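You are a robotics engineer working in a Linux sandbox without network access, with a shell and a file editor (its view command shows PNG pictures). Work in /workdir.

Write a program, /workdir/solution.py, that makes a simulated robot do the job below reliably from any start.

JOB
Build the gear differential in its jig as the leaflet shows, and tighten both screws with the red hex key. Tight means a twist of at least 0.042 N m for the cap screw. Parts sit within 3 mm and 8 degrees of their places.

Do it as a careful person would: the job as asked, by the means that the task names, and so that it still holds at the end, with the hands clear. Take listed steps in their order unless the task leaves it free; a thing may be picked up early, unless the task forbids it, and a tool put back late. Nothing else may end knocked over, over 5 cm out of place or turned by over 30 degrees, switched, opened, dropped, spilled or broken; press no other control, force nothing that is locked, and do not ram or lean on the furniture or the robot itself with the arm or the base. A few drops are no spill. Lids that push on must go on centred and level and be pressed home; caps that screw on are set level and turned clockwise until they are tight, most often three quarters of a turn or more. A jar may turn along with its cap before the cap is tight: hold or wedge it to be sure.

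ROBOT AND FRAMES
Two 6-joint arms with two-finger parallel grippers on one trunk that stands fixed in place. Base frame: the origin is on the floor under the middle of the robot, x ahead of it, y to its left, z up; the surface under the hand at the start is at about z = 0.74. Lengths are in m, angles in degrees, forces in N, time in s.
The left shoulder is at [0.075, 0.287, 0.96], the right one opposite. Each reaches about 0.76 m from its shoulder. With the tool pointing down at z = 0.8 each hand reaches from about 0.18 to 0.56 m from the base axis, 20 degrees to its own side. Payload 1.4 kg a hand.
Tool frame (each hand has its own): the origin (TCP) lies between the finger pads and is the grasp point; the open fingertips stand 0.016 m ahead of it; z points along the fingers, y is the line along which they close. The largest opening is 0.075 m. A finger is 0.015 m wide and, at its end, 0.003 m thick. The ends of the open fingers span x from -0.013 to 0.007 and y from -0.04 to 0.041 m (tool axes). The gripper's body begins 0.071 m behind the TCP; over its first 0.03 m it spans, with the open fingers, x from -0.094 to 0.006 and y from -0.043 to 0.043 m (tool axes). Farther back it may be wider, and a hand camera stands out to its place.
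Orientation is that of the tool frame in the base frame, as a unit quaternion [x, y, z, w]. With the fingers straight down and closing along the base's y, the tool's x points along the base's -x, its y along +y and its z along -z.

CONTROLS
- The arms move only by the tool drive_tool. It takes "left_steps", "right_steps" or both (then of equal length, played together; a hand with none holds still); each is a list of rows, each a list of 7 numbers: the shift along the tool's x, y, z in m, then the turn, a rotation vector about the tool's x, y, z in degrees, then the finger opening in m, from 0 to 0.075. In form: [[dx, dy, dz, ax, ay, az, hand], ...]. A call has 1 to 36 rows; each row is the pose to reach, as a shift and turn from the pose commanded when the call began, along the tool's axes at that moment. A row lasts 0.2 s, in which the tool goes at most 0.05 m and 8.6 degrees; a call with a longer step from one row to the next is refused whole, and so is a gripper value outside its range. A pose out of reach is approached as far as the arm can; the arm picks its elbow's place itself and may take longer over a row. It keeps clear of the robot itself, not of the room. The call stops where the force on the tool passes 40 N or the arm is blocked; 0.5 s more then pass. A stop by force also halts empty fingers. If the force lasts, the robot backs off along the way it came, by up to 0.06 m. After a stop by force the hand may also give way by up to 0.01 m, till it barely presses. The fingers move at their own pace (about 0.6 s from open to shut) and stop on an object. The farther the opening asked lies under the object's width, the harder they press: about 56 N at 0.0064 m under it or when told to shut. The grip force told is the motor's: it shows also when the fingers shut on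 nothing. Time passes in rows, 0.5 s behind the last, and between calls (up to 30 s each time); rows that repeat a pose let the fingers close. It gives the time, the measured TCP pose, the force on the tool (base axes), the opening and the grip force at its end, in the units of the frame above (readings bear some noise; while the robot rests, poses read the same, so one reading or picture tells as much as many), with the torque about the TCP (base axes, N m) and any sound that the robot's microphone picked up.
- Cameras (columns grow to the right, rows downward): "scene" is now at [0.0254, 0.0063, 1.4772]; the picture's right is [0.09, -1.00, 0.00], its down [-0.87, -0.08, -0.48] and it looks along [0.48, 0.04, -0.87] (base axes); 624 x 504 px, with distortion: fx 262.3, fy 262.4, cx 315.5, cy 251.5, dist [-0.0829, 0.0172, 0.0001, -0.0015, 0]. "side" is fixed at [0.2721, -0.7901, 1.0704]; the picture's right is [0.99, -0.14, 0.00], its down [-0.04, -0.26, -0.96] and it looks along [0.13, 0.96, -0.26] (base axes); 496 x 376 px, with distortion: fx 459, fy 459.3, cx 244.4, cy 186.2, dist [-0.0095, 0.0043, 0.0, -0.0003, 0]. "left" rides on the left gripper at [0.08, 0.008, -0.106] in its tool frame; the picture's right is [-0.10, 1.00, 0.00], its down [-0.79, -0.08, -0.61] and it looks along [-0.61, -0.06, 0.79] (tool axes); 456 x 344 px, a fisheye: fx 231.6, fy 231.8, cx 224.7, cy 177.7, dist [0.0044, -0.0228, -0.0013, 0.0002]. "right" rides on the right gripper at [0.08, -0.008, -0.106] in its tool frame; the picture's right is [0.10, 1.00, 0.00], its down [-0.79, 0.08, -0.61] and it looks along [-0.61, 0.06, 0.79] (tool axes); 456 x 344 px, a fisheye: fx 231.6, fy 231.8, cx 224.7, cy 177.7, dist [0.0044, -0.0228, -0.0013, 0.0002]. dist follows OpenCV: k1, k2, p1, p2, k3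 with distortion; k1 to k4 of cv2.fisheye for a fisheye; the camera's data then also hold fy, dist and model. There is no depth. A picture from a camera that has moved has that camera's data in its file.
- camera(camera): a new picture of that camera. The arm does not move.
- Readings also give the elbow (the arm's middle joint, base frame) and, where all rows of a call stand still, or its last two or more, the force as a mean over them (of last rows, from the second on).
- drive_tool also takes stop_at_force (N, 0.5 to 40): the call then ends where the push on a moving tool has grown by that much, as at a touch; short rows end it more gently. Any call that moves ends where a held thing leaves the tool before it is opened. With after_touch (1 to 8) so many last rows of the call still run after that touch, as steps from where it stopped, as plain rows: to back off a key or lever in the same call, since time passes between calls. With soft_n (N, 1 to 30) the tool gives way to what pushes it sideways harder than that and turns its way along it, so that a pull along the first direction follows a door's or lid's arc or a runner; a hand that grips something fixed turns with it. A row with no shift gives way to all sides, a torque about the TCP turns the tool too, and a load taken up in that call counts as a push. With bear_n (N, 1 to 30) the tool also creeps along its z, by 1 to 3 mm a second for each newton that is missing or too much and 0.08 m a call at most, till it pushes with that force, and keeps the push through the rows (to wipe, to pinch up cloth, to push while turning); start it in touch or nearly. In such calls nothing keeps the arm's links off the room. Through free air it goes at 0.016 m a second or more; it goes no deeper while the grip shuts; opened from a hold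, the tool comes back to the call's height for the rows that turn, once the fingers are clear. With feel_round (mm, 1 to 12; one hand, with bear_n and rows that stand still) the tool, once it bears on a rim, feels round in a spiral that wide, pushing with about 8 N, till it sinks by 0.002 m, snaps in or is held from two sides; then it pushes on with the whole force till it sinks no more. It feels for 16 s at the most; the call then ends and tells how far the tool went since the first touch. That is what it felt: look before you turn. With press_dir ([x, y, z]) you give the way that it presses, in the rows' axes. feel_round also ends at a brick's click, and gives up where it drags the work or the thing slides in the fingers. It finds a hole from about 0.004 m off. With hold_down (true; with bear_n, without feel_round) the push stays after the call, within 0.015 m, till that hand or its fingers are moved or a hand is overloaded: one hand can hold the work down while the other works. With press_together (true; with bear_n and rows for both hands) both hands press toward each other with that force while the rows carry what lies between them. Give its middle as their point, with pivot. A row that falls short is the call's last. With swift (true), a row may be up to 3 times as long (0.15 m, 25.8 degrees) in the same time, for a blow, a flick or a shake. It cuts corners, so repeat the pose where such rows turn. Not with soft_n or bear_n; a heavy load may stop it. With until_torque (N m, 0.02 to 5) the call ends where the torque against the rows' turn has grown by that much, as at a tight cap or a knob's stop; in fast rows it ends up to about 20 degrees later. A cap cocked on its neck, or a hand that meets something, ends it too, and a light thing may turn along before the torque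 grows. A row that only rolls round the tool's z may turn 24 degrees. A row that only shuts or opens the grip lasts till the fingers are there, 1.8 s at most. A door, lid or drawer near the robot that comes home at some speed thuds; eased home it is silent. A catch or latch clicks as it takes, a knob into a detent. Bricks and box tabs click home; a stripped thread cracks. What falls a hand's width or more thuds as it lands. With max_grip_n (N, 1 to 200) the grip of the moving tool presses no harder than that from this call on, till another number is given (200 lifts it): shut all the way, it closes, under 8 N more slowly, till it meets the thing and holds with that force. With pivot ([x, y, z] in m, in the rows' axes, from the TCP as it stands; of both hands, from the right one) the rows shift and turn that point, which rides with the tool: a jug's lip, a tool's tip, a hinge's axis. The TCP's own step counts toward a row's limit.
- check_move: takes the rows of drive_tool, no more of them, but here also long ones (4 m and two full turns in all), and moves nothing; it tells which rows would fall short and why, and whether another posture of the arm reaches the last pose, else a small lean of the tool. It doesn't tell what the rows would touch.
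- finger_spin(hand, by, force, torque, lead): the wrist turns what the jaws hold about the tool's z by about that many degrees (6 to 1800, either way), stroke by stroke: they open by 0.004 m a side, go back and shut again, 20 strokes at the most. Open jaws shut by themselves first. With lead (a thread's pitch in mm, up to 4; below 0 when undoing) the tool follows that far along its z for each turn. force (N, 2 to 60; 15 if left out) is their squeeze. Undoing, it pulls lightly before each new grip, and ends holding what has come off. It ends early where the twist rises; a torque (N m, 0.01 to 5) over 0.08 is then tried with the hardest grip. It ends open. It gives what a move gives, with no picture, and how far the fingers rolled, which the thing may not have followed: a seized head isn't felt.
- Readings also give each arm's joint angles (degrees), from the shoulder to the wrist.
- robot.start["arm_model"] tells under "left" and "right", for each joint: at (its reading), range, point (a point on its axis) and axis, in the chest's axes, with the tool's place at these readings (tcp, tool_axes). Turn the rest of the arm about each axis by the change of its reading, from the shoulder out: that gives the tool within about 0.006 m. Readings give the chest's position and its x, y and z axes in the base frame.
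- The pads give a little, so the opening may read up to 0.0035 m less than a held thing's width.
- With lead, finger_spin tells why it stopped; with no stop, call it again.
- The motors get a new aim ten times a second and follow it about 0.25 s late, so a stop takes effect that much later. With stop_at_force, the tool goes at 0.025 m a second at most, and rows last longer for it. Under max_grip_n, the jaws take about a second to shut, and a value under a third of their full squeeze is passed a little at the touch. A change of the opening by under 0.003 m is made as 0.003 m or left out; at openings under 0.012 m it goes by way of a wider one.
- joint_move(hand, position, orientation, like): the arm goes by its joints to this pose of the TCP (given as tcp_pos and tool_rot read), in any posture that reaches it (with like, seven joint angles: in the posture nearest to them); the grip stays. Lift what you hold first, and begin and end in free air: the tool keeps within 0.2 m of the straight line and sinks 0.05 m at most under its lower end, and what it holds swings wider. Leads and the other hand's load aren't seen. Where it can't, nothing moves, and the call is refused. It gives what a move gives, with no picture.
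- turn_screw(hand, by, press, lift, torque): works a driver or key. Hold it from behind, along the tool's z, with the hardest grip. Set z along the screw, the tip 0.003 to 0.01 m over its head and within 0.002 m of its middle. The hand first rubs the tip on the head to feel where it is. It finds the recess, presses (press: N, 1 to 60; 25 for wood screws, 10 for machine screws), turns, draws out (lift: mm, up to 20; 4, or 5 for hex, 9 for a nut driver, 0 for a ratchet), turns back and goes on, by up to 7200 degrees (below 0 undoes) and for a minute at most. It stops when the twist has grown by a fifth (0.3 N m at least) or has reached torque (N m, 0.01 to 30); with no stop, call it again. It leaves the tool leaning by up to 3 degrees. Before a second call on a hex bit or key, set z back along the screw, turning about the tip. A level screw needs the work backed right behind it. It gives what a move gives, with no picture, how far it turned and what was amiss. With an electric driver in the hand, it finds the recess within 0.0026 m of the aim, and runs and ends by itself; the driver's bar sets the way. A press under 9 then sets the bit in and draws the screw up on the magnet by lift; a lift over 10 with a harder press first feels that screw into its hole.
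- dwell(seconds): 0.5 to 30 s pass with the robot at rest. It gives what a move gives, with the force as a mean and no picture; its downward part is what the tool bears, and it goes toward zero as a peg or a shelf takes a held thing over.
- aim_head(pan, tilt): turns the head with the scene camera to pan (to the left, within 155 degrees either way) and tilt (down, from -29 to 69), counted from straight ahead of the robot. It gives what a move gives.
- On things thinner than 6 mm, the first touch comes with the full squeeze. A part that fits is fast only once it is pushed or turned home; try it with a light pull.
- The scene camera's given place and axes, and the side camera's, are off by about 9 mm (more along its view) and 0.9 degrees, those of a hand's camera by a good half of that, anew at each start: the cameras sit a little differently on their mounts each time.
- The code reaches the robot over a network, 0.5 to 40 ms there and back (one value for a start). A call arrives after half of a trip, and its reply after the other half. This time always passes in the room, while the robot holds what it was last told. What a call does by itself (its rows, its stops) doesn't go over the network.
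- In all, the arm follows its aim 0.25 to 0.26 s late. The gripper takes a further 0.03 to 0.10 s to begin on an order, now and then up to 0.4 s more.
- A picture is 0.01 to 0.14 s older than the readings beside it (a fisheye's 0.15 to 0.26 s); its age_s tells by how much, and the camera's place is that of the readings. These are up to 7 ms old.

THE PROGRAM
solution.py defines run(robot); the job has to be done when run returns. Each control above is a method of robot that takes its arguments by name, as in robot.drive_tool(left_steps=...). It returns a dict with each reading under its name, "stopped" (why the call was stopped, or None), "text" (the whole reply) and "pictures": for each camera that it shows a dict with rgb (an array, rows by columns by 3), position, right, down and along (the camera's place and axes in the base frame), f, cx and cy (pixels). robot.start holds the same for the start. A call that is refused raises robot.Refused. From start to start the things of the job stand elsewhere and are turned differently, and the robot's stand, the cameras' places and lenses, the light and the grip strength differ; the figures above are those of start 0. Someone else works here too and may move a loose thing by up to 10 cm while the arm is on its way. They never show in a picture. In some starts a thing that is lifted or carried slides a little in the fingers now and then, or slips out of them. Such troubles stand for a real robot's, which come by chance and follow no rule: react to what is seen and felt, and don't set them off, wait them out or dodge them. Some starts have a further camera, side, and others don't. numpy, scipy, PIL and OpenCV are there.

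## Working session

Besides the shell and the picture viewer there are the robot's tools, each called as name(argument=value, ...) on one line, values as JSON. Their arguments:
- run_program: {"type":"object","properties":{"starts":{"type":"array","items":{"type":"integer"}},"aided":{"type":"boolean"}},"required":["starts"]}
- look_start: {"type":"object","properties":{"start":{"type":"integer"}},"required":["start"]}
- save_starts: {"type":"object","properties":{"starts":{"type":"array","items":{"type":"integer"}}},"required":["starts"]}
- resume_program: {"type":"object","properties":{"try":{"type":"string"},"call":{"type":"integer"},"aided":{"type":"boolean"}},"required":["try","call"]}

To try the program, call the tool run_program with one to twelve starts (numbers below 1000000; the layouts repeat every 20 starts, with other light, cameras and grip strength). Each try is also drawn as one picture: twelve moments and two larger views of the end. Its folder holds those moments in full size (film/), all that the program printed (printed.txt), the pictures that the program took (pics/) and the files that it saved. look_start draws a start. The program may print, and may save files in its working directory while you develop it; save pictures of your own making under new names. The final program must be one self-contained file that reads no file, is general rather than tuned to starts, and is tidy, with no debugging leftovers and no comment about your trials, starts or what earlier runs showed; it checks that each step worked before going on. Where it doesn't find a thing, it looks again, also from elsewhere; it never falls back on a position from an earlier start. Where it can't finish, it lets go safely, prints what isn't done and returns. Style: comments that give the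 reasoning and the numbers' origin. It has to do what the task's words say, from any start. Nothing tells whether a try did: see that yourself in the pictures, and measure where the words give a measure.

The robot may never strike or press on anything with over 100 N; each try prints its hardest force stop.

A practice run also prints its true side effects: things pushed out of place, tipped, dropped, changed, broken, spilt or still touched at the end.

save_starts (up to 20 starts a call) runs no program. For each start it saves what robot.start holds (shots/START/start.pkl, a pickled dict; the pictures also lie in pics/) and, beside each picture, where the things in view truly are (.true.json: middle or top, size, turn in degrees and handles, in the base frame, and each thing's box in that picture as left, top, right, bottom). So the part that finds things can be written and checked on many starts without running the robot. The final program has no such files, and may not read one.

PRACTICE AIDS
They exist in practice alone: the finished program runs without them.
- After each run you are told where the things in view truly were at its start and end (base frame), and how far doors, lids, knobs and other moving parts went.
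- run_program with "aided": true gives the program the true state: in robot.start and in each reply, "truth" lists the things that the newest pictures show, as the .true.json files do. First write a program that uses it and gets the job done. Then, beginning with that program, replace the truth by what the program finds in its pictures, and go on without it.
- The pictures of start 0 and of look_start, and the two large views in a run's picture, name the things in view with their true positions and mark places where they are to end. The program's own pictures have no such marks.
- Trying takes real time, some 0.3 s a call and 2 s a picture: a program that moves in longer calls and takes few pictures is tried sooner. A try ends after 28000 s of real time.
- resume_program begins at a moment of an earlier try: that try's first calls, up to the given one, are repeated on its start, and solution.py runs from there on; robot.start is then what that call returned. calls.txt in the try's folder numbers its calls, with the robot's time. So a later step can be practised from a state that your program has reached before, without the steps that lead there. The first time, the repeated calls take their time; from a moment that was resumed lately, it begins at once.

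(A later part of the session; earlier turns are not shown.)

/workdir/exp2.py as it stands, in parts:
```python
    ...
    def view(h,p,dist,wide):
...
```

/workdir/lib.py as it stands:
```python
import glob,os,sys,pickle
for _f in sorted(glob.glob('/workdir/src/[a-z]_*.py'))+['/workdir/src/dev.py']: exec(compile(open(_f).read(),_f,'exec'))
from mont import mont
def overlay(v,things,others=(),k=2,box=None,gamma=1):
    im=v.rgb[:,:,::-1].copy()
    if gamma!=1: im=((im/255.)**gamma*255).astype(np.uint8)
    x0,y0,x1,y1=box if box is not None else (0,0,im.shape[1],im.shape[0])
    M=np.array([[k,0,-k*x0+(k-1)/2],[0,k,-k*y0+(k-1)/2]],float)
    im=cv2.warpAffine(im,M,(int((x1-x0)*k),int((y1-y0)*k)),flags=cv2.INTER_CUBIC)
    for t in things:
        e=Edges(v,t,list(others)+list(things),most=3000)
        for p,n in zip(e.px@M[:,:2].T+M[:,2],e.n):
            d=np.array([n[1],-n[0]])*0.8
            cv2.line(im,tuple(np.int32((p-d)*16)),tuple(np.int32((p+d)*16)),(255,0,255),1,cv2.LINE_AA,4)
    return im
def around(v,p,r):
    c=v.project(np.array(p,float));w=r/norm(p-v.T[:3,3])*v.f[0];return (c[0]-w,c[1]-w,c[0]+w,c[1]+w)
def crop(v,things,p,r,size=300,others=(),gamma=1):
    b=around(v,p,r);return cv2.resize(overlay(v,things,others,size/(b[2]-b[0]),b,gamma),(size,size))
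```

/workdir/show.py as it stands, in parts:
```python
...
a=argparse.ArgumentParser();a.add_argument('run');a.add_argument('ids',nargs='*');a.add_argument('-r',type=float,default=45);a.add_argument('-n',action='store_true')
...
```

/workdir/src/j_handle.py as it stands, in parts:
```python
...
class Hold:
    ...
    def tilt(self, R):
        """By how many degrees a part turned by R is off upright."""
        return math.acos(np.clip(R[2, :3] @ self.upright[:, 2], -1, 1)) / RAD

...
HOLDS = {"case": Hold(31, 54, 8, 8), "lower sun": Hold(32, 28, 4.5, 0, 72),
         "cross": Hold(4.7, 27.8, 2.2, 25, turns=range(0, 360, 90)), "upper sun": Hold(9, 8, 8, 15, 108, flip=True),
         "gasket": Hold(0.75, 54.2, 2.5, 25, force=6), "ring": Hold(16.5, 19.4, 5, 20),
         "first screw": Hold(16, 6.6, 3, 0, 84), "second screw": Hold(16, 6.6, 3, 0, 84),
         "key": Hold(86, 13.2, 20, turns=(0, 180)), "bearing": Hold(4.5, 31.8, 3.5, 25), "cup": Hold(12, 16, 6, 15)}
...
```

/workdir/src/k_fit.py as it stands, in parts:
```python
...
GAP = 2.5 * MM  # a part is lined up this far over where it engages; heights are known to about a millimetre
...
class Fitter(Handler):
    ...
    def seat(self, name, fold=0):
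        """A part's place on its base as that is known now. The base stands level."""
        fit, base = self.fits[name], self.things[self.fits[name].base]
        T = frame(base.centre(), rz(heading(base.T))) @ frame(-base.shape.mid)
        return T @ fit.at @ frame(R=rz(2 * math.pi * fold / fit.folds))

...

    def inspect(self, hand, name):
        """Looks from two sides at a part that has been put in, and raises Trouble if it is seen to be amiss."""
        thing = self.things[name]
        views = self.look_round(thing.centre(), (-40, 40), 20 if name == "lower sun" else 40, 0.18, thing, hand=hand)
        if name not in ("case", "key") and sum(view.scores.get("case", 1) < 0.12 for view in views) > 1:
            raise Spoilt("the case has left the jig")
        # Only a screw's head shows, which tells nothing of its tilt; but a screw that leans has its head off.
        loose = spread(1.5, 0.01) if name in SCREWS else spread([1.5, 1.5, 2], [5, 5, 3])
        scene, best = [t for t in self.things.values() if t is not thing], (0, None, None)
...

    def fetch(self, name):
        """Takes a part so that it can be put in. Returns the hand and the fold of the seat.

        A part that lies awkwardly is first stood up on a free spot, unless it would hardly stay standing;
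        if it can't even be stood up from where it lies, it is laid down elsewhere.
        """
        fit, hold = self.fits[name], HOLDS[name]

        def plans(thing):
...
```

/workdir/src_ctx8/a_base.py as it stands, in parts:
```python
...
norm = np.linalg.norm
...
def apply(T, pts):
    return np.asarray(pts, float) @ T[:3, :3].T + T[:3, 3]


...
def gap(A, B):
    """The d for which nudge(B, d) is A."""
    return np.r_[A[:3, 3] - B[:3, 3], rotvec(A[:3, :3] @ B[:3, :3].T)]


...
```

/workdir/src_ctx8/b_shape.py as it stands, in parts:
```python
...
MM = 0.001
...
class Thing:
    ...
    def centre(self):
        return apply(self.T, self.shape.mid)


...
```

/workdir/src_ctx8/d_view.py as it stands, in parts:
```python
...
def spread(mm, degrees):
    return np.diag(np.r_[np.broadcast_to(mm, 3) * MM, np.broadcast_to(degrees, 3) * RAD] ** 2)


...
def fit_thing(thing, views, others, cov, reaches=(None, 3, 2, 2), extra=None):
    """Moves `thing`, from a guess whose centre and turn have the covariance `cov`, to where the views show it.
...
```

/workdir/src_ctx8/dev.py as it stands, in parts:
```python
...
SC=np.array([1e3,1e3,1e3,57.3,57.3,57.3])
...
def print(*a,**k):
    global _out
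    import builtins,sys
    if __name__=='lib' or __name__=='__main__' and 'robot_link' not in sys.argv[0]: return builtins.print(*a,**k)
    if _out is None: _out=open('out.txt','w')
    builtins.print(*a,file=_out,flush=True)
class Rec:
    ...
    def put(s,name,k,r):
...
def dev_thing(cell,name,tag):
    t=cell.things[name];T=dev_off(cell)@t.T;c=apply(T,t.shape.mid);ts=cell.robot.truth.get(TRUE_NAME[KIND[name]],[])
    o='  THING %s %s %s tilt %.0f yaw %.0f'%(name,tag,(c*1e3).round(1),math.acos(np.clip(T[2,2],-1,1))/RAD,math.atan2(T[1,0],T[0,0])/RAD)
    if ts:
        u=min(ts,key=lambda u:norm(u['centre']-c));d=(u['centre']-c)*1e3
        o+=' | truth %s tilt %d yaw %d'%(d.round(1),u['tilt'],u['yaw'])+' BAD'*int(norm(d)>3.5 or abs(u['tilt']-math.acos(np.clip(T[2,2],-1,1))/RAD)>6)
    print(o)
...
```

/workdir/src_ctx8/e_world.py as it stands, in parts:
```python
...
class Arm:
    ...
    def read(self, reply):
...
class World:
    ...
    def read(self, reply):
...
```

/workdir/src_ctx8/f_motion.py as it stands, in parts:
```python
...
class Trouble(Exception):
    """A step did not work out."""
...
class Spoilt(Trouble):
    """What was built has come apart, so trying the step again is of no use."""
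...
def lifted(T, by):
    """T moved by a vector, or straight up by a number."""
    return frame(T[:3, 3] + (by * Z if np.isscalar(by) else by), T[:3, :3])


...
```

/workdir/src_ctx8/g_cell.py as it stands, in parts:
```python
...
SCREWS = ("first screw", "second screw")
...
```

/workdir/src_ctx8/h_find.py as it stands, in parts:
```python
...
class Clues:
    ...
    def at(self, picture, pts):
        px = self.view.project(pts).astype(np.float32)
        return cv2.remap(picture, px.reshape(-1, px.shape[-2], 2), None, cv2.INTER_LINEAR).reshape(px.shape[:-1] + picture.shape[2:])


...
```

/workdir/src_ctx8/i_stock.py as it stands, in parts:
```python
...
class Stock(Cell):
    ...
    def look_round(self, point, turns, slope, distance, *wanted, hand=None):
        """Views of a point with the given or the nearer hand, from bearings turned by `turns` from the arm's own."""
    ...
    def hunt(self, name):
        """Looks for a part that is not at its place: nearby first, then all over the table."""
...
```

```bash
cd /workdir; for r in 81 82 84 86 87 92 95 99; do echo "== $r"; awk '/inspect [0-9]/{l=l " || " $0} /placed/{print $2,$3, l, "   ", substr($0,index($0,"| truth")); l=""}' runs/036_start$r/out.txt | sed 's/   inspect//g; s/  */ /g' | cut -c1-260; done
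```

```text
== 81
case placed || 0: 0.73 [-0. 0. -0.1 0.1 0.1 -0.1] off [-0.2 -0.2 -0.3] | truth [0.2 0.2 0.7] tilt 0 yaw 90
lower sun || 0: 0.83 [-1.1 -1.2 0.8 -2.5 2.2 0. ] off [-0.5 -0.4 1. ] | truth [ 0.4 0.3 -0.1] tilt 0 yaw -18
cross placed || 0: 0.49 [ 0.1 -0.2 -0.2 -0.8 0.3 -0.1] off [-0.1 -0.1 -0.4] | truth [0.3 0.3 0.5] tilt 0 yaw -46
upper sun || 0: 0.49 [-0.2 -0.2 -0.2 0.3 -0.6 -0. ] off [ 0.1 0.1 -0.4] | truth [0. 0.2 0.7] tilt 180 yaw -136
gasket placed || 0: 0.74 [ 0.1 0.2 -0.3 -0.8 1.1 -1.1] off [-0.5 -0. -0.4] | truth [-0.1 -0.1 0.7] tilt 0 yaw -92
ring placed || 0: 0.69 [-0.1 0. -0.3 -1.5 1.7 -0.5] off [-0.3 0.4 -0.8] | truth [-0.2 -0.2 0.7] tilt 0 yaw -91
second screw || 0: 0.92 [ 0.2 -0. -0.6 -0. 0. 0. ] off [-0.3 0.1 -0.8] | truth [-84.7 81.8 -65.7] tilt 176 yaw 106 BAD
key placed || 0: 0.65 [-0.8 -0.5 -0.8 -0.4 0.7 -0.3] off [ 0.7 -0.1 -1. ] | truth [-0.4 -0.6 0. ] tilt 1 yaw -88
bearing placed || 0: 0.53 [ 0.3 -0.2 0.3 0.9 -1.4 -0. ] off [ 0.7 -1.7 -0.5] | truth [-0.2 -4.3 14. ] tilt 2 yaw -61 BAD
cup placed || 0: 0.64 [-0.2 0.8 0.3 2.3 0.1 0.3] off [-0. 0.5 0.2] | truth [-85.2 171.8 -80.6] tilt 0 yaw 57 BAD
== 82
case placed || 0: 0.69 [-0. -0. -0.1 0.1 0.2 -0. ] off [ 0.4 -0.4 -0.2] | truth [-0.4 0.4 0.6] tilt 0 yaw 90
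lower sun || 0: 0.82 [-1. -0.7 0.4 -1.3 2.2 -0. ] off [-0.2 0.2 0.5] | truth [-0.3 -0.2 -0. ] tilt 0 yaw -11
cross placed || 0: 0.48 [ 0. -0. -0.1 0.1 0.3 -0.3] off [-0.3 0.3 -0.4] | truth [0.3 0.5 0.5] tilt 0 yaw 44
upper sun || 0: 0.52 [-0.2 -0.1 -0.1 0.1 -0.6 0. ] off [ 0.1 0.1 -0.4] | truth [-0.1 -0.1 0.7] tilt 180 yaw -126
gasket placed || 0: 0.75 [ 0.1 0.1 -0.1 -0.6 0.8 -0.4] off [-0.3 0.2 -0.2] | truth [-0.2 0.3 0.7] tilt 0 yaw -90
ring placed || 0: 0.69 [ 0.1 -0.1 -0.4 -1.5 1.4 -0.4] off [-0.7 0.2 -0.6] | truth [-0.7 -0.5 0.5] tilt 0 yaw 91
first screw || 0: 0.89 [ 0.5 0.7 -0.8 -0. 0. 0. ] off [ 0.3 -0.4 -1. ] | truth [-0.1 0.2 0.3] tilt 0 yaw -120
second screw || 0: 0.93 [-0.2 -0.2 -0.5 0. 0. -0. ] off [-0.1 0.1 -1. ] | truth [-0.5 -0.3 0.6] tilt 0 yaw 157
key placed || 0: 0.70 [ 0.6 0.4 -1.2 0.3 -0.1 0.1] off [ 1.6 0. -1.5] | truth [-0.7 -0.7 0.5] tilt 1 yaw -90
bearing placed || 0: 0.54 [ 0.5 -0.1 -0.6 -0.1 -1.6 -0. ] off [ 0.3 -0. -1.3] | truth [-0.2 -0.1 0. ] tilt 0 yaw -25
== 84
case placed || 0: 0.71 [ 0.1 -0.1 -0.1 -0.2 -0.1 -0. ] off [-0.1 -0.4 -0.3] | truth [0.1 0.4 0.7] tilt 0 yaw -90
lower sun || 0: 0.35 [-0.3 0.7 -0.7 -3.5 -3.6 0. ] off [-2.2 1. -0.8] || 4: 0.40 [-0.4 0.7 0.5 -5.1 -5.1 0. ] off [-2.8 1.6 0.4] || 9: 0.42 [-0.6 2.4 2.2 -1.4 -9. 0. ] off [-4.3 2. 2. ] || 14: 0.12 [ 0.1 0.1 13.8 1.1 -0.3 0. ] off [-0.7 -1. 13.8] || 19: 0.13 [
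== 86
case placed || 0: 0.70 [-0.1 -0.1 0. -0. 0.2 -0. ] off [-0.1 -0.3 0. ] | truth [0.1 0.2 0.5] tilt 0 yaw 90
lower sun || 0: 0.80 [-0.8 -1.4 1. -2.8 1.4 0. ] off [-0.5 -1. 1.2] | truth [-0.5 0.4 -0.3] tilt 0 yaw -55
cross placed || 0: 0.43 [-0.1 -0. 0.1 -0.5 1.1 -0.2] off [-0.4 0.6 -0.2] || 4: 0.43 [-0.1 -0. 0.1 -0.7 1.3 -0.1] off [-0.4 0.6 -0.1] || 9: 0.42 [-0.2 -0. 0.2 -0.7 1.6 -0. ] off [-0.5 0.6 0. ] | truth [-0.5 0.4 0.3] tilt 0 yaw 45
upper sun || 0: 0.46 [ 0. -0.1 -0. 0.3 0.1 0. ] off [-0.7 0.7 -0.4] | truth [-0.1 0.2 0.6] tilt 180 yaw -107
gasket placed || 0: 0.70 [ -0.6 1.3 5.2 -11.6 0.7 0.2] off [-1.5 1.6 5.1] | truth [-0.6 1.9 5.4] tilt 12 yaw -180 BAD
gasket placed || 0: 0.78 [-0. -0. 0.1 0.4 0.9 0.2] off [-0.5 0.2 -0.1] | truth [ 0.2 -0.1 0.6] tilt 0 yaw -91
ring placed || 0: 0.70 [ 0.1 0.1 -0.3 0.6 1.1 0.7] off [-0.1 0.3 -0.7] | truth [0. 0.6 0.3] tilt 0 yaw 89
first screw || 0: 0.89 [-0. -0.8 -0. 0. 0. -0. ] off [-0.1 -1.6 -0.1] | truth [-0.6 0.9 0.2] tilt 0 yaw 25
second screw || 0: 0.93 [ 0.1 -0.3 -0.6 -0. -0. 0. ] off [ 0.4 0.4 -0.9] | truth [-0.1 0.1 0.4] tilt 0 yaw -156
key placed || 0: 0.14 [-1.7 -0.8 -3.1 -1.1 1.8 -0.9] off [-0.2 0.1 -3.1] || 4: 0.14 [-4.5 -1.5 2.2 -2.2 6.9 -0.5] off [1.2 0.4 1.8] || 9: 0.16 [-2.1 -1.1 10.7 -2.6 4.3 -5.2] off [ 1.5 0.9 10.6] || 14: 0.15 [-6.2 0.5 15.5 0.9 7.9 -0.4] off [ 0.3 -0.2 15. ] || 1
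== 87
case placed || 0: 0.75 [ 0. 0. -0.1 0.1 0. -0. ] off [ 0.3 0. -0.2] | truth [-0.2 -0. 0.6] tilt 0 yaw -90
lower sun || 0: 0.84 [-0.3 0.1 0.1 0.3 0.9 0. ] off [-0.3 0.3 0.1] | truth [-0.4 0.1 -0. ] tilt 0 yaw -160
cross placed || 0: 0.50 [ 0.1 -0.3 -0.5 -0.9 0.4 0.2] off [-0.3 -0.2 -0.9] | truth [-0.4 0.5 0.6] tilt 0 yaw -135
upper sun || 0: 0.55 [ 0.2 -0.2 -0.2 0.4 0.2 -0. ] off [-0.2 0.4 -0.6] | truth [-0.5 0.1 0.8] tilt 180 yaw -135
gasket placed || 0: 0.73 [ 0.1 0.1 -0.1 -0.9 1. -0.2] off [-0.3 0.2 -0.2] | truth [-0. 0.2 0.7] tilt 0 yaw -90
ring placed || 0: 0.69 [-0. -0. -0.4 -1.2 1.9 -0.3] off [-0.4 -0.1 -0.6] | truth [-0.9 -0.1 0.5] tilt 0 yaw 90
first screw || 0: 0.89 [ 0.9 0.2 -0.9 0. 0. 0. ] off [ 0.5 -0.6 -1.1] | truth [0.1 0.3 0.4] tilt 0 yaw 2
second screw || 0: 0.93 [-0.1 -0.2 -0.6 0. -0. -0. ] off [ 0.1 -0.4 -1.1] | truth [0.1 0. 0.7] tilt 0 yaw -136
key placed || 0: 0.58 [ 1.1 -0.4 -1.1 -0.6 -0.7 -2. ] off [ 0.8 0.3 -1.5] | truth [-0.8 -0.2 0.5] tilt 0 yaw -90
bearing placed || 0: 0.55 [ 0.2 -0. -0.2 -0.1 -1.7 0. ] off [ 0.1 -0.3 -0.8] | truth [0.2 0.3 0.1] tilt 0 yaw -46
cup placed || 0: 0.66 [ 0.1 -0.1 -0.1 -0.5 -0.1 -0.1] off [ 0.2 0.5 -0.2] | truth [ 0.4 -0.1 0.3] tilt 0 yaw -165
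== 92
case placed || 0: 0.69 [ 0.1 -0. -0.1 -0. -0.1 -0. ] off [-0.1 0.2 -0.3] | truth [ 0.1 -0.2 0.7] tilt 0 yaw 90
lower sun || 0: 0.59 [-0.7 -0.6 -0. -0.9 1.3 -0. ] off [-0.6 -0.4 0. ] | truth [-0.3 -0.1 -0.2] tilt 0 yaw 59
cross placed || 0: 0.52 [ 0.2 0.1 -0.4 -0.1 -0.2 0.1] off [ 0. 0.4 -0.7] | truth [ 0.4 -0. 0.2] tilt 0 yaw 45
upper sun || 0: 0.51 [ 0.1 0. -0.2 -0.2 -0. 0. ] off [ 0.2 0.5 -0.6] | truth [ 0.1 -0.2 0.5] tilt 180 yaw -121
gasket placed || 0: 0.78 [ 0.1 0.2 -0.2 -0.5 0.3 -0.1] off [-0.1 0.1 -0.6] | truth [-0.3 0.1 0.6] tilt 0 yaw -90
ring placed || 0: 0.73 [ 0.1 -0.1 -0.2 -0.7 0.4 -0.2] off [-0.2 0. -0.6] | truth [-0.2 -0.2 0.4] tilt 0 yaw -88
first screw || 0: 0.92 [ 0. 0.2 -0.4 -0. 0. 0. ] off [ 0.1 -0.2 -0.7] | truth [-0.5 0.6 0.5] tilt 0 yaw 41
second screw || 0: 0.88 [-0.3 -0.2 -0.6 0. -0. 0. ] off [ 0.3 0.7 -0.8] | truth [-0.8 -0.3 0.3] tilt 0 yaw 178
key placed || 0: 0.71 [ 2. -0.2 -0.8 -0.3 -1.4 -1. ] off [ 1.1 -0.3 -1.4] | truth [-0.3 0.1 0.7] tilt 0 yaw -91
bearing placed || 0: 0.59 [ 0.3 0. -0.4 0.1 -1.4 0. ] off [ 0.1 -0.1 -1. ] | truth [ 0.3 -0.3 -0.1] tilt 0 yaw -16
cup placed || 0: 0.61 [-0.3 0. 0. 0.3 1.1 -0.5] off [ 0.1 -0.3 -0. ] | truth [0.1 0.7 0.1] tilt 0 yaw -122
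== 95
case placed || 0: 0.71 [-0.1 0.1 -0.1 0.2 0.2 -0.1] off [ 0.2 -0.1 -0.2] | truth [-0.2 0.1 0.6] tilt 0 yaw -91
lower sun || 0: 0.87 [-1.5 -0.2 1. -0.6 3.1 -0. ] off [-0.2 0.3 1.2] | truth [-0.3 0.5 -0.4] tilt 0 yaw -99
cross placed || 0: 0.51 [ 0.2 -0.2 -0.5 -1.1 -0. -0.4] off [ 0.1 0.3 -0.7] | truth [0. 0.4 0.3] tilt 0 yaw 45
upper sun || 0: 0.50 [-0. 0. -0.3 -0.1 -0.2 0. ] off [-0.2 0.5 -0.7] | truth [0.2 0.3 0.6] tilt 180 yaw -120
gasket placed || 0: 0.78 [ 0. 0.1 -0.1 -0.4 0.4 -0.3] off [-0.8 0.1 -0.4] | truth [0.2 0.3 0.6] tilt 0 yaw -90
ring placed || 0: 0.71 [-0. -0.1 -0.2 -0.7 0.3 -0.4] off [-0.9 -0.4 -0.7] | truth [-0.5 -0. 0.6] tilt 0 yaw 90
first screw || 0: 0.93 [ 0.1 -0. -0.3 -0. 0. 0. ] off [ 0.7 -0.9 -0.6] | truth [-0.2 0.9 0.4] tilt 0 yaw -108
second screw || 0: 0.92 [-0.1 -0.5 -0.9 0. 0. 0. ] off [-0. -0.2 -1.1] | truth [-0.2 -0. 0.5] tilt 0 yaw -131
key placed || 0: 0.72 [-0.1 -0.2 -0.5 -0.1 0.2 0.1] off [ 0.6 0.1 -0.8] | truth [-0. -0.4 1.1] tilt 1 yaw -91
bearing placed || 0: 0.65 [ 0.9 0.2 -1.1 -0.5 -1.8 -0. ] off [ 0.6 0.1 -1.8] | truth [ 0. 0.2 -0.3] tilt 0 yaw -75
cup placed || 0: 0.52 [ 0.5 0.2 0. 0.4 -1.3 -0.8] off [ 0.7 -0.2 -0.1] | truth [-0.2 0. 0. ] tilt 0 yaw 104
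== 99
case placed || 0: 0.71 [ 0.1 0.1 -0.1 0.2 -0. 0.1] off [ 0.1 -0.3 -0.3] | truth [-0.1 0.3 0.7] tilt 0 yaw -90
lower sun || 0: 0.88 [-1.1 -1. 1. -2.1 2. -0. ] off [-0.7 -0.3 1.1] | truth [-0.5 0.4 -0.1] tilt 0 yaw 42
cross placed || 0: 0.51 [ 0. -0. -0. -0.1 0.4 -0.1] off [-0.6 0.1 -0.4] | truth [ 0.1 -0.2 0.6] tilt 0 yaw 45
upper sun || 0: 0.48 [ 0.1 -0.4 -0.1 1.1 0.6 -0. ] off [-0.9 0.3 -0.4] | truth [0.3 0.5 0.7] tilt 179 yaw -148
gasket placed || 0: 0.78 [ 0. -0.1 -0. 0.6 0.5 0.4] off [-0.5 -0.1 -0.2] | truth [-0.1 0.2 0.7] tilt 0 yaw -90
ring placed || 0: 0.73 [-0. -0.1 -0.2 -0.6 0.7 -0.4] off [-0.8 -0.4 -0.6] | truth [-0.7 -0.1 0.4] tilt 0 yaw 0
first screw || 0: 0.94 [ 0.5 0.6 -0.8 -0. 0. 0. ] off [ 0.3 -0.1 -0.8] | truth [0.3 0.8 0.3] tilt 0 yaw 145
second screw || 0: 0.94 [ 0. -0.1 -0.5 -0. -0. 0. ] off [ 0.3 0.3 -0.9] | truth [ 0.2 -0.1 0.6] tilt 0 yaw 106
key placed || 0: 0.69 [ 0.3 -0.5 -0.4 -0.3 -0.2 0.9] off [ 0.4 0. -0.8] | truth [-0.2 0.1 0.6] tilt 0 yaw -91
bearing placed || 0: 0.63 [ 0.3 0.1 -0.4 0.3 -1.7 -0. ] off [ 0.1 -0. -1.3] | truth [-0.6 -0.3 0.1] tilt 0 yaw -34
cup placed || 0: 0.50 [ 0.9 1.9 -0.2 3.8 -1.6 0.4] off [ 0.2 1.1 -0.6] | truth [-0. 0.6 0.2] tilt 0 yaw 147
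```

```bash
cd /workdir; python3 show.py 036_start84 148 150 154 156 -r 35 -t "lower sun" -s 300 -c 4 -o view/a.png; python3 show.py 036_start84 148 150 154 156 -r 35 -t "lower sun" -s 300 -c 4 -n -o view/b.png; python3 -c "
import cv2,numpy as np
cv2.imwrite('view/a.png',np.vstack([cv2.imread('view/a.png'),cv2.imread('view/b.png')]))"
```

```text
[148, 150, 154, 156]
[148, 150, 154, 156]
```

View /workdir/view/a.png

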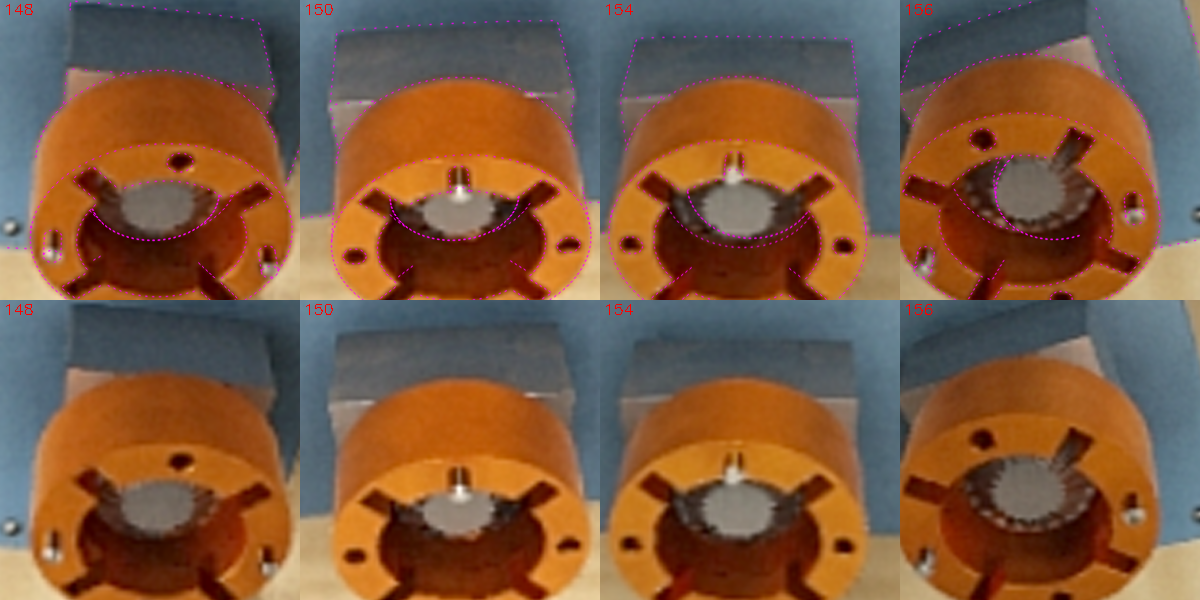

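```bash
cd /workdir; python3 - <<'EOF'
def sub(f,a,b):
    s=open(f).read();assert s.count(a)==1,(f,a,s.count(a));open(f,'w').write(s.replace(a,b))
f='src/k_fit.py'
s=open(f).read()
a=s.index('    def inspect(self, hand, name):');b=s.index('    def fetch(self, name):')
s=s[:a]+'''    def appraise(self, thing, views):
        """Fits a part that has been put in, at its seat and above. Returns the score, the part as fitted and its covariance."""
        # Only a screw's head shows, which tells nothing of its tilt; but a screw that leans has its head off.
        loose = spread(1.5, 0.01) if thing.name in SCREWS else spread([1.5, 1.5, 2], [5, 5, 3])
        scene, best = [t for t in self.things.values() if t is not thing], None
        for up in np.r_[0, 0.004:self.fits[thing.name].heights[0] + GAP:0.005]:
            trial = thing.at(lifted(thing.T, up))
            score, cov = fit_thing(trial, views, scene, loose)
            print("   inspect %.0f: %.2f" % (up * 1e3, score), (gap(trial.T, thing.T) * SC).round(1), "off", ((trial.centre() - apply(self.seat(thing.name), thing.shape.mid)) * 1e3).round(1))  #dev
            # The fingers felt it go home, so another place has to fit clearly better.
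            if not best or score > best[0] + 0.12:
                best = score, trial, cov
            if best[0] > 0.5:
                break
        return best

    def sits(self, thing):
        """Whether a part is at its seat, as far as the pictures can tell; one that rests on a dowel leans 6 degrees."""
        off = thing.centre() - apply(self.seat(thing.name), thing.shape.mid)
        if thing.name == "lower sun":
            return abs(off[2]) < 3.5 * MM  # little of it shows, but it gets that deep only with its shaft in the bore
        return (abs(off[2]) < 2.4 * MM and norm(off[:2]) < (2.2 if thing.name in SCREWS else 3.5) * MM
                and HOLDS[thing.name].tilt(thing.T) < (4.5 if thing.name in ("gasket", "ring") else 8))

    def inspect(self, hand, name):
        """Looks at a part that has been put in, from more sides if it seems amiss. Raises Trouble if it is."""
        thing, views = self.things[name], []
        for turns in ((-40, 40), (0, 80, -80)):
            views += self.look_round(thing.centre(), turns, 20 if name == "lower sun" else 40, 0.18, thing, hand=hand)
            gone = [view.scores["case"] < 0.12 for view in views if "case" in view.scores]
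            if name not in ("case", "key") and len(gone) > 1 and all(gone):
                raise Spoilt("the case has left the jig")
            score, trial, cov = self.appraise(thing, views)
            dev_thing(self, name, "placed")  #dev
            if score > 0.3 and self.sits(trial):
                return
        if score > 0.3:
            self.world.put(trial, cov + spread(0.5, 1))
            raise Trouble(f"the {name} does not sit right")
        # It can't be made out here; unless it turns up on the table, the fingers' word has to do.
        try:
            self.hunt(name)
        except Trouble:
            self.world.put(thing, spread(0.6, 1))
        else:
            raise Trouble(f"the {name} has fallen off")

'''+s[b:]
open(f,'w').write(s)
EOF
cat src/h_find.py
```

```text
# ---------------------------------------------------------------------------- finding things

def tones(rgb):
    """Log brightness, red over green and green over blue: shade shifts mostly the first."""
    c = np.log(np.maximum(np.asarray(rgb, np.float32), 0) + 12)
    return np.stack([c[..., 1], c[..., 0] - c[..., 1], c[..., 1] - c[..., 2]], -1)


def within(polygon, xy, margin):
    """Whether points lie inside a convex polygon by at least the margin."""
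    inward = unit(np.roll(polygon, 1, 0) - polygon)[:, ::-1] * [1, -1]
    inward *= np.sign((polygon.mean(0) - polygon[0]) @ inward[0])
    return np.all([(xy - p) @ n > margin for p, n in zip(polygon, inward)], 0)


def furniture(view):
    """From a picture of the whole table: its outline, the jig and boards, and the leaflet as an obstacle."""
    step, corner = 0.002, np.array([0.05, -0.9])
    xy = corner + step * np.stack(np.indices((550, 900)), -1)
    px = view.project(np.concatenate([xy, np.full(xy.shape[:2] + (1,), TABLE + 0.008)], -1))
    light, red, yellow = np.moveaxis(tones(view.sample(px)) - tones(WOOD) * [1, 0, 0], -1, 0)
    wood = (light > -0.7) & (red > 0.07) & (red < 0.3) & (yellow > 0.18) & (yellow < 0.6) & view.usable(px)
    wood = cv2.morphologyEx(wood.astype(np.uint8), cv2.MORPH_OPEN, np.ones((5, 5)))
    _, labels, stats, _ = cv2.connectedComponentsWithStats(wood)
    if len(stats) < 2:
        raise Trouble("the table is not in view")
    hull = cv2.convexHull(cv2.findNonZero(np.isin(labels, 1 + np.flatnonzero(stats[1:, 4] > 0.2 * stats[1:, 4].max())).astype(np.uint8)))
    table = cv2.fillConvexPoly(np.zeros_like(wood), hull, 1) > 0
    white = table & (light > -0.35) & (np.abs(red) < 0.08) & (yellow < 0.16)
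    blue = table & (red < -0.1) & (yellow < 0)

    def rectangle(mask, kind, least):
        """The place, within 45 degrees of square, where the kind's outline has most of `mask` in it and least round it."""
        half, best = SHAPES[kind].hi[:2], (least, None)
        grid = step * (np.stack(np.indices((141, 141)), -1) - 70)
        for yaw in np.arange(-44, 45, 2) * RAD:
            out = (np.abs(grid @ rz(yaw)[:2, :2]) - half).max(-1)
            inner, outer = (out < 0) & (out > -0.025), (out > 0) & (out < 0.015)
            match = cv2.filter2D(mask.astype(np.float32), -1, inner / inner.sum() - outer / outer.sum())
            if match.max() > best[0]:
                best = match.max(), frame([*xy.reshape(-1, 2)[match.argmax()], TABLE], rz(yaw))
        if best[1] is None:
            raise Trouble(f"no {kind} in view")
        return best[1], (np.abs((xy - best[1][:2, 3]) @ best[1][:2, :2]) - half).max(-1) < 0.02

    marks, boards = [Thing("jig", SHAPES["jig"], rectangle(blue, "jig", 0.3)[0])], []
    for _ in range(2):
        T, covered = rectangle(white & (xy[..., 0] < marks[0].T[0, 3] + 0.16), "gear board", 0.45)
        white &= ~covered
        # The green gasket and the blue bearing tell the flange board.
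        boards.append(((covered & (red < -0.15)).sum(), T))
    marks += [Thing(name, SHAPES[name], T) for name, (_, T) in zip(MARKS[1:], sorted(boards, key=lambda b: b[0]))]
    for thing in marks:
        fit_thing(thing, [view], [], spread([3, 3, 0.01], [0.01, 0.01, 2]), (2, 2))
    print("marks", [((t.T[:2, 3] * 1e3).round(1), round(rotvec(t.T)[2] / RAD, 1)) for t in marks])  #dev

    # The leaflet is the large white patch that is left; its foot is the patch's longest edge that faces the robot.
    sheet = cv2.morphologyEx(white.astype(np.uint8), cv2.MORPH_OPEN, np.ones((3, 3)))
    _, labels, stats, _ = cv2.connectedComponentsWithStats(sheet)
    walls = []
    if len(stats) > 1 and stats[1:, 4].max() * step ** 2 > 0.01:
        ring = cv2.convexHull(cv2.findNonZero((labels == 1 + stats[1:, 4].argmax()).astype(np.uint8)))
        ring = corner + step * cv2.approxPolyDP(ring, 4, True)[:, 0, ::-1]
        a, b = max(((a, b) for a, b in zip(ring, np.roll(ring, 1, 0)) if (a + b)[0] / 2 < ring[:, 0].mean()),
                   key=lambda edge: abs(edge[0][1] - edge[1][1]))
        half = max(norm(b - a) / MM / 2, 210) + 10
        # It stands 270 mm high and leans back by some 27 degrees; the block is a little steeper.
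        block = Block("white", [(x, y, z) for z, front in ((0, -5), (280, 110)) for x, y in
                                ((front, -half), (220, -half), (220, half), (front, half))])
        walls = [Thing("leaflet", Shape([block], 20), frame([*(a + b) / 2, TABLE], rz(math.atan((a - b)[0] / (b - a)[1]))))]
    return corner + step * hull[:, 0, ::-1], marks, walls


def level(view, boards):
    """Corrects the camera's height, which is told too roughly for the scale, by the boards' known size."""
    for board in boards:
        ray, cov = board.centre() - view.T[:3, 3], spread(2, [0.3, 0.3, 1])
        cov[:3, :3] += np.outer(ray, ray) * 0.04 ** 2
        fit_thing(board, [view], [], cov, (3, 2, 2))
    view.T = lifted(view.T, TABLE - np.mean([board.T[2, 3] for board in boards]))


# Ranges of the three tones, brightness counted from the wood's, that each colour takes in light and shade.
HUES = dict(orange=((-9, 9), (0.36, 9), (0.55, 9)), glare=((-0.2, 9), (0.1, 0.4), (0.3, 9)), red=((-9, 9), (0.7, 9), (-9, 0.5)),
            gold=((-1.2, 9), (0.1, 0.4), (0.5, 9)), brass=((-1.6, 9), (0.05, 0.45), (0.22, 9)),
            green=((-9, 9), (-9, -0.25), (0.05, 9)), cyan=((-9, 9), (-9, -0.18), (-9, 0.05)),
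            grey=((-1.3, 9), (-0.08, 0.08), (-0.12, 0.15)), dark=((-9, -0.7), (-0.15, 0.2), (-0.2, 0.28)))
# Each kind's colours, the telling one first; the kinds that are easiest to tell come first.
LOOKS = {"key": ("red", "grey"), "case": ("orange", "glare"), "gasket": ("green",), "bearing": ("cyan", "grey"),
         "ring": ("dark", "grey"), "cross": ("gold", "brass", "dark", "grey"), "sun": ("grey", "dark"),
         "cup": ("brass",), "screw": ("dark", "grey")}


class Clues:
    """What a view shows that the table and the known things don't explain."""

    def __init__(self, view, marks, others, table):
        self.view, self.cache, free, eye = view, {}, view.free > 0, view.T[:3, 3]
        self.rays = view.rays(np.stack(np.indices(free.shape)[::-1], -1)).astype(np.float32)
        painted, depth, which = np.zeros(view.rgb.shape, np.float32), np.zeros(free.shape), np.full(free.shape, 99)
        depth[free], painted[free], which[free] = trace(marks + others + view.own, eye, self.rays[free])
        window, bright = np.ones((5, 5)), tones(WOOD) * np.float32([1, 0, 0])
        self.valid = cv2.erode((which < len(marks)).astype(np.float32), window)
        self.tones, due = tones(view.smooth(0.6)) - bright, tones(painted) - bright
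        beyond = ~within(table, eye[:2] + depth[..., None] * self.rays[..., :2], 0.015)
        flats = [(np.abs(painted - PAINT[paint]) < 1).all(-1) & ~beyond for paint in ("wood", "white", "blue")]
        # The arm's shadow and the lens's falloff change slowly across the picture, so they are taken out.
        seen = self.tones.copy()
        for flat in flats:
            plain = flat & (self.valid > 0) & (np.abs(self.tones - due) < [0.9, 0.12, 0.25]).all(-1)
            sums = cv2.GaussianBlur(np.dstack([(self.tones - due) * plain[..., None], plain]).astype(np.float32), (0, 0), 14)
            seen[flat] -= (sums[..., :3] / (sums[..., 3:] + 0.01))[flat]
        # The fixtures' walls may show any grey, the jig's also its blue, and the room any grey or brown.
        rough, low, high = sum(flats) == 0, due.copy(), due.copy()
        low[rough], high[rough] = (-9, -0.03, -0.05), (9, 0.05, 0.1)
        low[rough & (which == 0)], high[beyond] = (-9, -0.6, -0.5), (9, 0.3, 0.6)
        off = seen - seen.clip(cv2.erode(low, window), cv2.dilate(high, window))
        # Wood in a thing's shadow is darker and yellower.
        shade = flats[0] * off[..., 0].clip(-0.9, 0)
        off -= shade[..., None] * np.float32([0.7, -0.04, -0.2])
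        self.odd = 1 - np.exp(-((off / [0.22, 0.12, 0.2]) ** 2).sum(-1) ** 2).astype(np.float32)
        self.telling = 1 - 0.8 * cv2.dilate(rough.astype(np.float32), window)

    def hide(self, thing):
        mask = np.zeros(self.valid.shape, np.uint8)
        cv2.fillConvexPoly(mask, cv2.convexHull(self.view.project(apply(thing.T, thing.shape.skin)).astype(np.int32)), 1)
        near = mask > 0
        mask[near] = trace([thing], self.view.T[:3, 3], self.rays[near])[2] >= 0
        self.valid[cv2.dilate(mask, np.ones((7, 7))) > 0] = 0

    def evidence(self, hues):
        """For each pixel from -1, surely not, to 1, surely a thing of these colours."""
        if hues not in self.cache:
            fits = 0
            for low, high in (np.float32(HUES[hue]).T for hue in hues):
                off = (self.tones - self.tones.clip(low, high)) / np.float32([0.2, 0.06, 0.1])
                fits = np.maximum(fits, np.exp(-(off ** 2).sum(-1)))
            self.cache = {hues: self.odd * (1.3 * fits - 0.3) - (1 - self.odd) * (1 - fits + 0.4 * fits * self.telling)}
        return self.valid * self.cache[hues]

    def at(self, picture, pts):
        px = self.view.project(pts).astype(np.float32)
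        return cv2.remap(picture, px.reshape(-1, px.shape[-2], 2), None, cv2.INTER_LINEAR).reshape(px.shape[:-1] + picture.shape[2:])


# How many times a kind looks nearly the same in one turn about its axis (0: from all sides), and in how many
# of those it truly is the same.
FOLDS = {"case": (0, 2), "sun": (0, 0), "cross": (4, 4), "gasket": (0, 4), "ring": (0, 4), "bearing": (0, 0),
         "cup": (0, 2), "screw": (0, 0), "key": (2, 2)}
REVERSIBLE = ("cross", "gasket")


def attitudes(folds, most):
    """Orientations about 15 degrees apart, tilted by up to `most` degrees."""
    found = []
    for tilt in np.arange(0, most + 1, 15) * RAD:
        for way in np.linspace(0, 2 * math.pi, max(1, round(24 * math.sin(tilt))), endpoint=False):
            found += [rz(way) @ ry(tilt) @ rz(spin * RAD - way) for spin in (range(0, 360 // folds, 15) if folds else (0,))]
    return np.array(found)


def across(ray):
    """Two axes square to a ray that points down."""
    side = unit(np.cross(ray, X))
    return np.array([side, np.cross(unit(ray), side)])


class Finder:
    """Finds loose parts in views whose cameras are known: by colour, then by silhouette, then by edges."""

    def __init__(self, views, marks, others, table, near=(0.45, 0), reach=0.62):
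        self.known = marks + others
        self.clues = [Clues(view, marks, others, table) for view in views]
        x, y = (np.arange(c - reach, c + reach, 0.003) for c in near[:2])
        self.floor = np.stack(np.meshgrid(x[(x > 0.1) & (x < 0.78)], y, [TABLE], indexing="ij"), -1)[:, :, 0]
        self.open = within(table, self.floor[..., :2], 0.01)

    def spots(self, kind, count):
        """The places where most views agree on a patch of the kind's telling colour and size."""
        shape, votes = SHAPES[kind], []
        size = min(shape.hi[1], 0.014)
        maps = []
        for clue in self.clues:
            seen, blur = clue.evidence(LOOKS[kind][:1]).clip(0), max(1, 0.6 * size * clue.view.f[0] / 0.25)
            maps.append(cv2.GaussianBlur(seen, (0, 0), blur) - 0.8 * cv2.GaussianBlur(seen, (0, 0), 4 * blur))
        heights = np.r_[0.006, 0.015, shape.skin[:, 2].mean() + np.array([0, 0.008, 0.016])]
        for height in heights:
            total, weight = 0, 0.5
            for clue, picture in zip(self.clues, maps):
                pts = self.floor + height * Z
                near = np.minimum(1, (0.27 / norm(pts - clue.view.T[:3, 3], axis=-1)) ** 3)
                seen, valid = np.moveaxis(clue.at(np.dstack([picture, clue.valid]), pts), -1, 0)
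                total, weight = total + near * seen, weight + near * valid
            votes.append(total / weight * self.open)
        level, votes, found = np.argmax(votes, 0), np.max(votes, 0), []
        while len(found) < count and votes.max() > 0.03:
            i = np.unravel_index(votes.argmax(), votes.shape)
            found.append(self.floor[i] + heights[level[i]] * Z)
            print("   spot", kind, (found[-1] * 1e3).round(0), votes.max().round(2))  #dev
            votes[norm(self.floor - self.floor[i], axis=-1) < shape.radius + 0.003] = 0
        return found

    def witnesses(self, point, radius):
        """Up to five clues that show the point well, from sides as different as may be."""
        ball = point + radius * np.r_[np.eye(3), -np.eye(3), [[0, 0, 0]]]
        pool = [(clue.at(clue.valid, ball).mean() * 0.25 / norm(clue.view.T[:3, 3] - point), clue) for clue in self.clues]
        chosen = []
        while pool and len(chosen) < 5:
            def worth(entry):
                ways = [unit(clue.view.T[:3, 3] - point) for clue in [entry[1]] + chosen]
                return entry[0] * min([1] + [0.3 + 2 * norm(way - ways[0]) for way in ways[1:]])
            best = max(pool, key=worth)
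            if worth(best) < 0.2:
                break
            pool.remove(best)
            chosen.append(best[1])
        return chosen

    def poses(self, kind, point, clues):
        """Poses near `point`, the best first, by how well their silhouettes and dark patches match the clues."""
        shape, turns = SHAPES[kind], attitudes(FOLDS[kind][0], 180 if kind == "sun" else 105)
        anchor = shape.skin.mean(0)
        cell = min(0.0032, norm(shape.skin - anchor, axis=1).max() / 11.4)
        grains = np.stack(np.meshgrid(*[np.arange(lo, hi + cell / 2, 0.6 * cell) for lo, hi in zip(shape.lo, shape.hi)]), -1).reshape(-1, 3)
        grains = grains[(np.abs(shape.distance(grains) + 0.5 * cell) < 0.6 * cell) & (norm(grains - anchor, axis=1) < 12.4 * cell)]
        light, grains = tones(shape.colour)[np.abs([p.distance(grains) for p in shape.pieces]).argmin(0), 0], grains - anchor
        reach = math.ceil((0.006 + 0.4 * shape.radius) / cell)
        # Whatever its attitude, a part rests on the table, a board or a stand: 0 to 20 mm up.
        shifts = np.stack(np.meshgrid(*[np.arange(-reach, reach + 1) * cell] * 2, np.arange(0, 0.0201, max(0.002, cell))), -1).reshape(-1, 3)
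        rests = np.c_[np.tile(point[:2], (len(turns), 1)), TABLE - (turns[:, 2] @ (shape.skin - anchor).T).min(1)]
        total, area = np.zeros((len(turns), len(shifts)), np.float32), 0
        for clue in clues:
            eye = clue.view.T[:3, 3]
            ray, axes, span = unit(point - eye), across(point - eye), 3 * reach + 12
            pts = point + cell * (np.stack(np.indices((2 * span + 1,) * 2), -1) - span) @ axes
            seen, bright = clue.at(clue.evidence(LOOKS[kind]), pts), clue.at(clue.tones[..., 0].copy(), pts)
            bright = seen.clip(0) * (bright - (bright * seen.clip(0)).sum() / (seen.clip(0).sum() + 1e-6)).clip(-1, 1)
            windows = np.lib.stride_tricks.sliding_window_view(np.dstack([seen, bright]), (25, 25), (0, 1)).reshape(-1, 1250)
            masks = np.zeros((len(turns), 2, 625), np.float32)
            for mask, R in zip(masks, turns):
                order = np.argsort(-grains @ (ray @ R))
                cells = np.rint(grains[order] @ (axes @ R / cell).T + 12).astype(int) @ [25, 1]
                mask[0, cells], mask[1, cells] = 1, light[order]
                mask[1] -= mask[0] * mask[1].sum() / mask[0].sum()
            weight, seen_as = norm(point - eye) ** -2, np.r_[axes * norm(point - eye) / cell, [ray]]
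            offsets = seen_as @ shifts.T
            for row, rest, match in zip(total, rests, masks.reshape(-1, 1250) @ windows.T):
                places = offsets + (seen_as @ (rest - eye))[:, None]
                u, v = (places[:2] / places[2] + 3 * reach + 0.5).astype(int).clip(0, 6 * reach)
                row += weight * match[u * (6 * reach + 1) + v]
            area += weight * masks[:, 0].sum(1).mean()
        best = total.max(1) / area
        best += 0.25 - max(0.1, best.max())
        while best.max() > 0:
            # Most parts stand upright, so that is tried first.
            i = (best + (turns[:, 2, 2] > 0.999) * (best > 0)).argmax()
            yield frame(rests[i] + shifts[total[i].argmax()], turns[i]) @ frame(-anchor)
            ways = turns[:, :, 2] @ turns[i][:, 2]
            best[(np.abs(ways) if kind in REVERSIBLE else ways) > (0.98 if turns[i, 2, 2] > 0.999 else 0.93)] = 0

    def refine(self, thing, views):
        """Fits a part's edges. Returns the share of them that shows, and the covariance of its pose."""
        rough, true = FOLDS[thing.name]
        fit_thing(thing, views, self.known, spread(2, 6), (3, 3, 2))
        if true and not rough:
            spins = [thing.at(thing.T @ frame(R=rz(a * RAD))) for a in range(0, 360 // true, 9)]
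            scores = np.array([agreement([Edges(view, t, self.known, 200) for view in views]) for t in spins])
            peaks = np.argsort(-scores * (scores >= np.maximum(np.roll(scores, 1), np.roll(scores, -1))))[:3]
            thing.T = max((spins[i] for i in peaks), key=lambda t: fit_thing(t, views, self.known, spread(2, 5), (3, 2))[0]).T
        score, cov = fit_thing(thing, views, self.known, spread(2, 5), (2, 2))
        # A part that stands level is known better than pictures can tell.
        slant = np.cross(thing.T[:3, 2], Z) * np.sign(thing.T[2, 2])
        if norm(slant) < 8 * RAD:
            level = thing.at(nudge(thing.T @ frame(thing.shape.mid), np.r_[0, 0, 0, slant]) @ frame(-thing.shape.mid))
            fit = fit_thing(level, views, self.known, spread(2, [0.3, 0.3, 3]), (2, 2))
            if fit[0] > score - 0.02 - 0.06 * (1 - norm(slant) / (8 * RAD)):
                thing.T, (score, cov) = level.T, fit
        if thing.name in REVERSIBLE and thing.T[2, 2] < 0:
            thing.T = thing.T @ frame(2 * thing.shape.mid, rx(math.pi))
        return score, cov

    def cover(self, thing, clues):
        """The evidence within a part's silhouette, less the like evidence just outside it, as a share of its
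        area, and how many views' worth of that area is not hidden."""
        grid, total, area, shown = 1.3 * thing.shape.radius * (np.stack(np.indices((61, 61)), -1) / 30 - 1), 0, 1e-9, 0
        for clue in clues:
            eye = clue.view.T[:3, 3]
            pts = thing.centre() + grid @ across(thing.centre() - eye)
            inside = (trace([thing], eye, unit(pts - eye).reshape(-1, 3))[2] >= 0).reshape(61, 61)
            rim = (cv2.dilate(inside.astype(np.uint8), np.ones((9, 9))) > 0) & ~inside
            seen, weight = clue.at(clue.evidence(LOOKS[thing.name]), pts), norm(thing.centre() - eye) ** -2
            total += weight * (seen[inside].sum() - seen[rim].clip(0).sum())
            valid = clue.at(clue.valid, pts)[inside].sum()
            area, shown = area + weight * (valid + 0.1 * inside.sum()), shown + valid / (inside.sum() + 1)
        return total / area, shown

    def find(self, kind, count=1):
        """Up to `count` parts of a kind, each with its merit (0.7 to 1.2 for true ones) and its pose's covariance."""
        found = []
        for point in self.spots(kind, 3 * count + 1):
            sure = [thing for merit, thing, _ in found if merit > 0.8]
            if len(sure) >= count or any(norm(thing.centre() - point) < thing.shape.radius for thing in sure):
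                continue
            clues, fits = self.witnesses(point, SHAPES[kind].hi[1]), []
            for T in itertools.islice(self.poses(kind, point, clues), 8) if len(clues) > 1 else ():
                if len(fits) >= 4 and max(fit[0] for fit in fits) > 0.75:
                    break
                thing = Thing(kind, SHAPES[kind], T)
                score, cov = self.refine(thing, [clue.view for clue in clues])
                # It has to rest on something, without sinking into anything.
                rest = min([lowest(thing) - TABLE] + [apart(thing, other) for other in self.known])
                cover, shown = self.cover(thing, clues)
                misfit = 0.04 * max(0, rest / MM - 2) + 0.08 * max(0, -rest / MM - 1.5)
                fits.append(((score + 0.4 * cover) * min(1, 0.5 + 0.2 * shown) - misfit, thing, cov))
                print("     pose %.2f %.2f -> %.2f" % (cover, score, fits[-1][0]), len(clues), round(shown, 1), (thing.centre() * 1e3).round(1), "tilt %.0f -> %.0f" % (math.acos(T[2, 2]) / RAD, math.acos(thing.T[2, 2]) / RAD), "rest %.1f" % (rest * 1e3))  #dev
            if fits:
                found.append(max(fits, key=lambda fit: fit[0]))
        chosen = []
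        for merit, thing, cov in sorted(found, key=lambda fit: -fit[0]):
            distinct = all(norm(thing.centre() - c[1].centre()) > 1.2 * thing.shape.hi[1] and apart(thing, c[1]) > -0.003 for c in chosen)
            if merit > (0.6 if kind == "screw" else 0.45) and len(chosen) < count and distinct:
                chosen.append((merit, thing, cov))
        for _, thing, _ in chosen:
            self.known = self.known + [Thing(f"{kind} {len(self.known)}", thing.shape, thing.T)]
            for clue in self.clues:
                clue.hide(thing)
        return chosen
```

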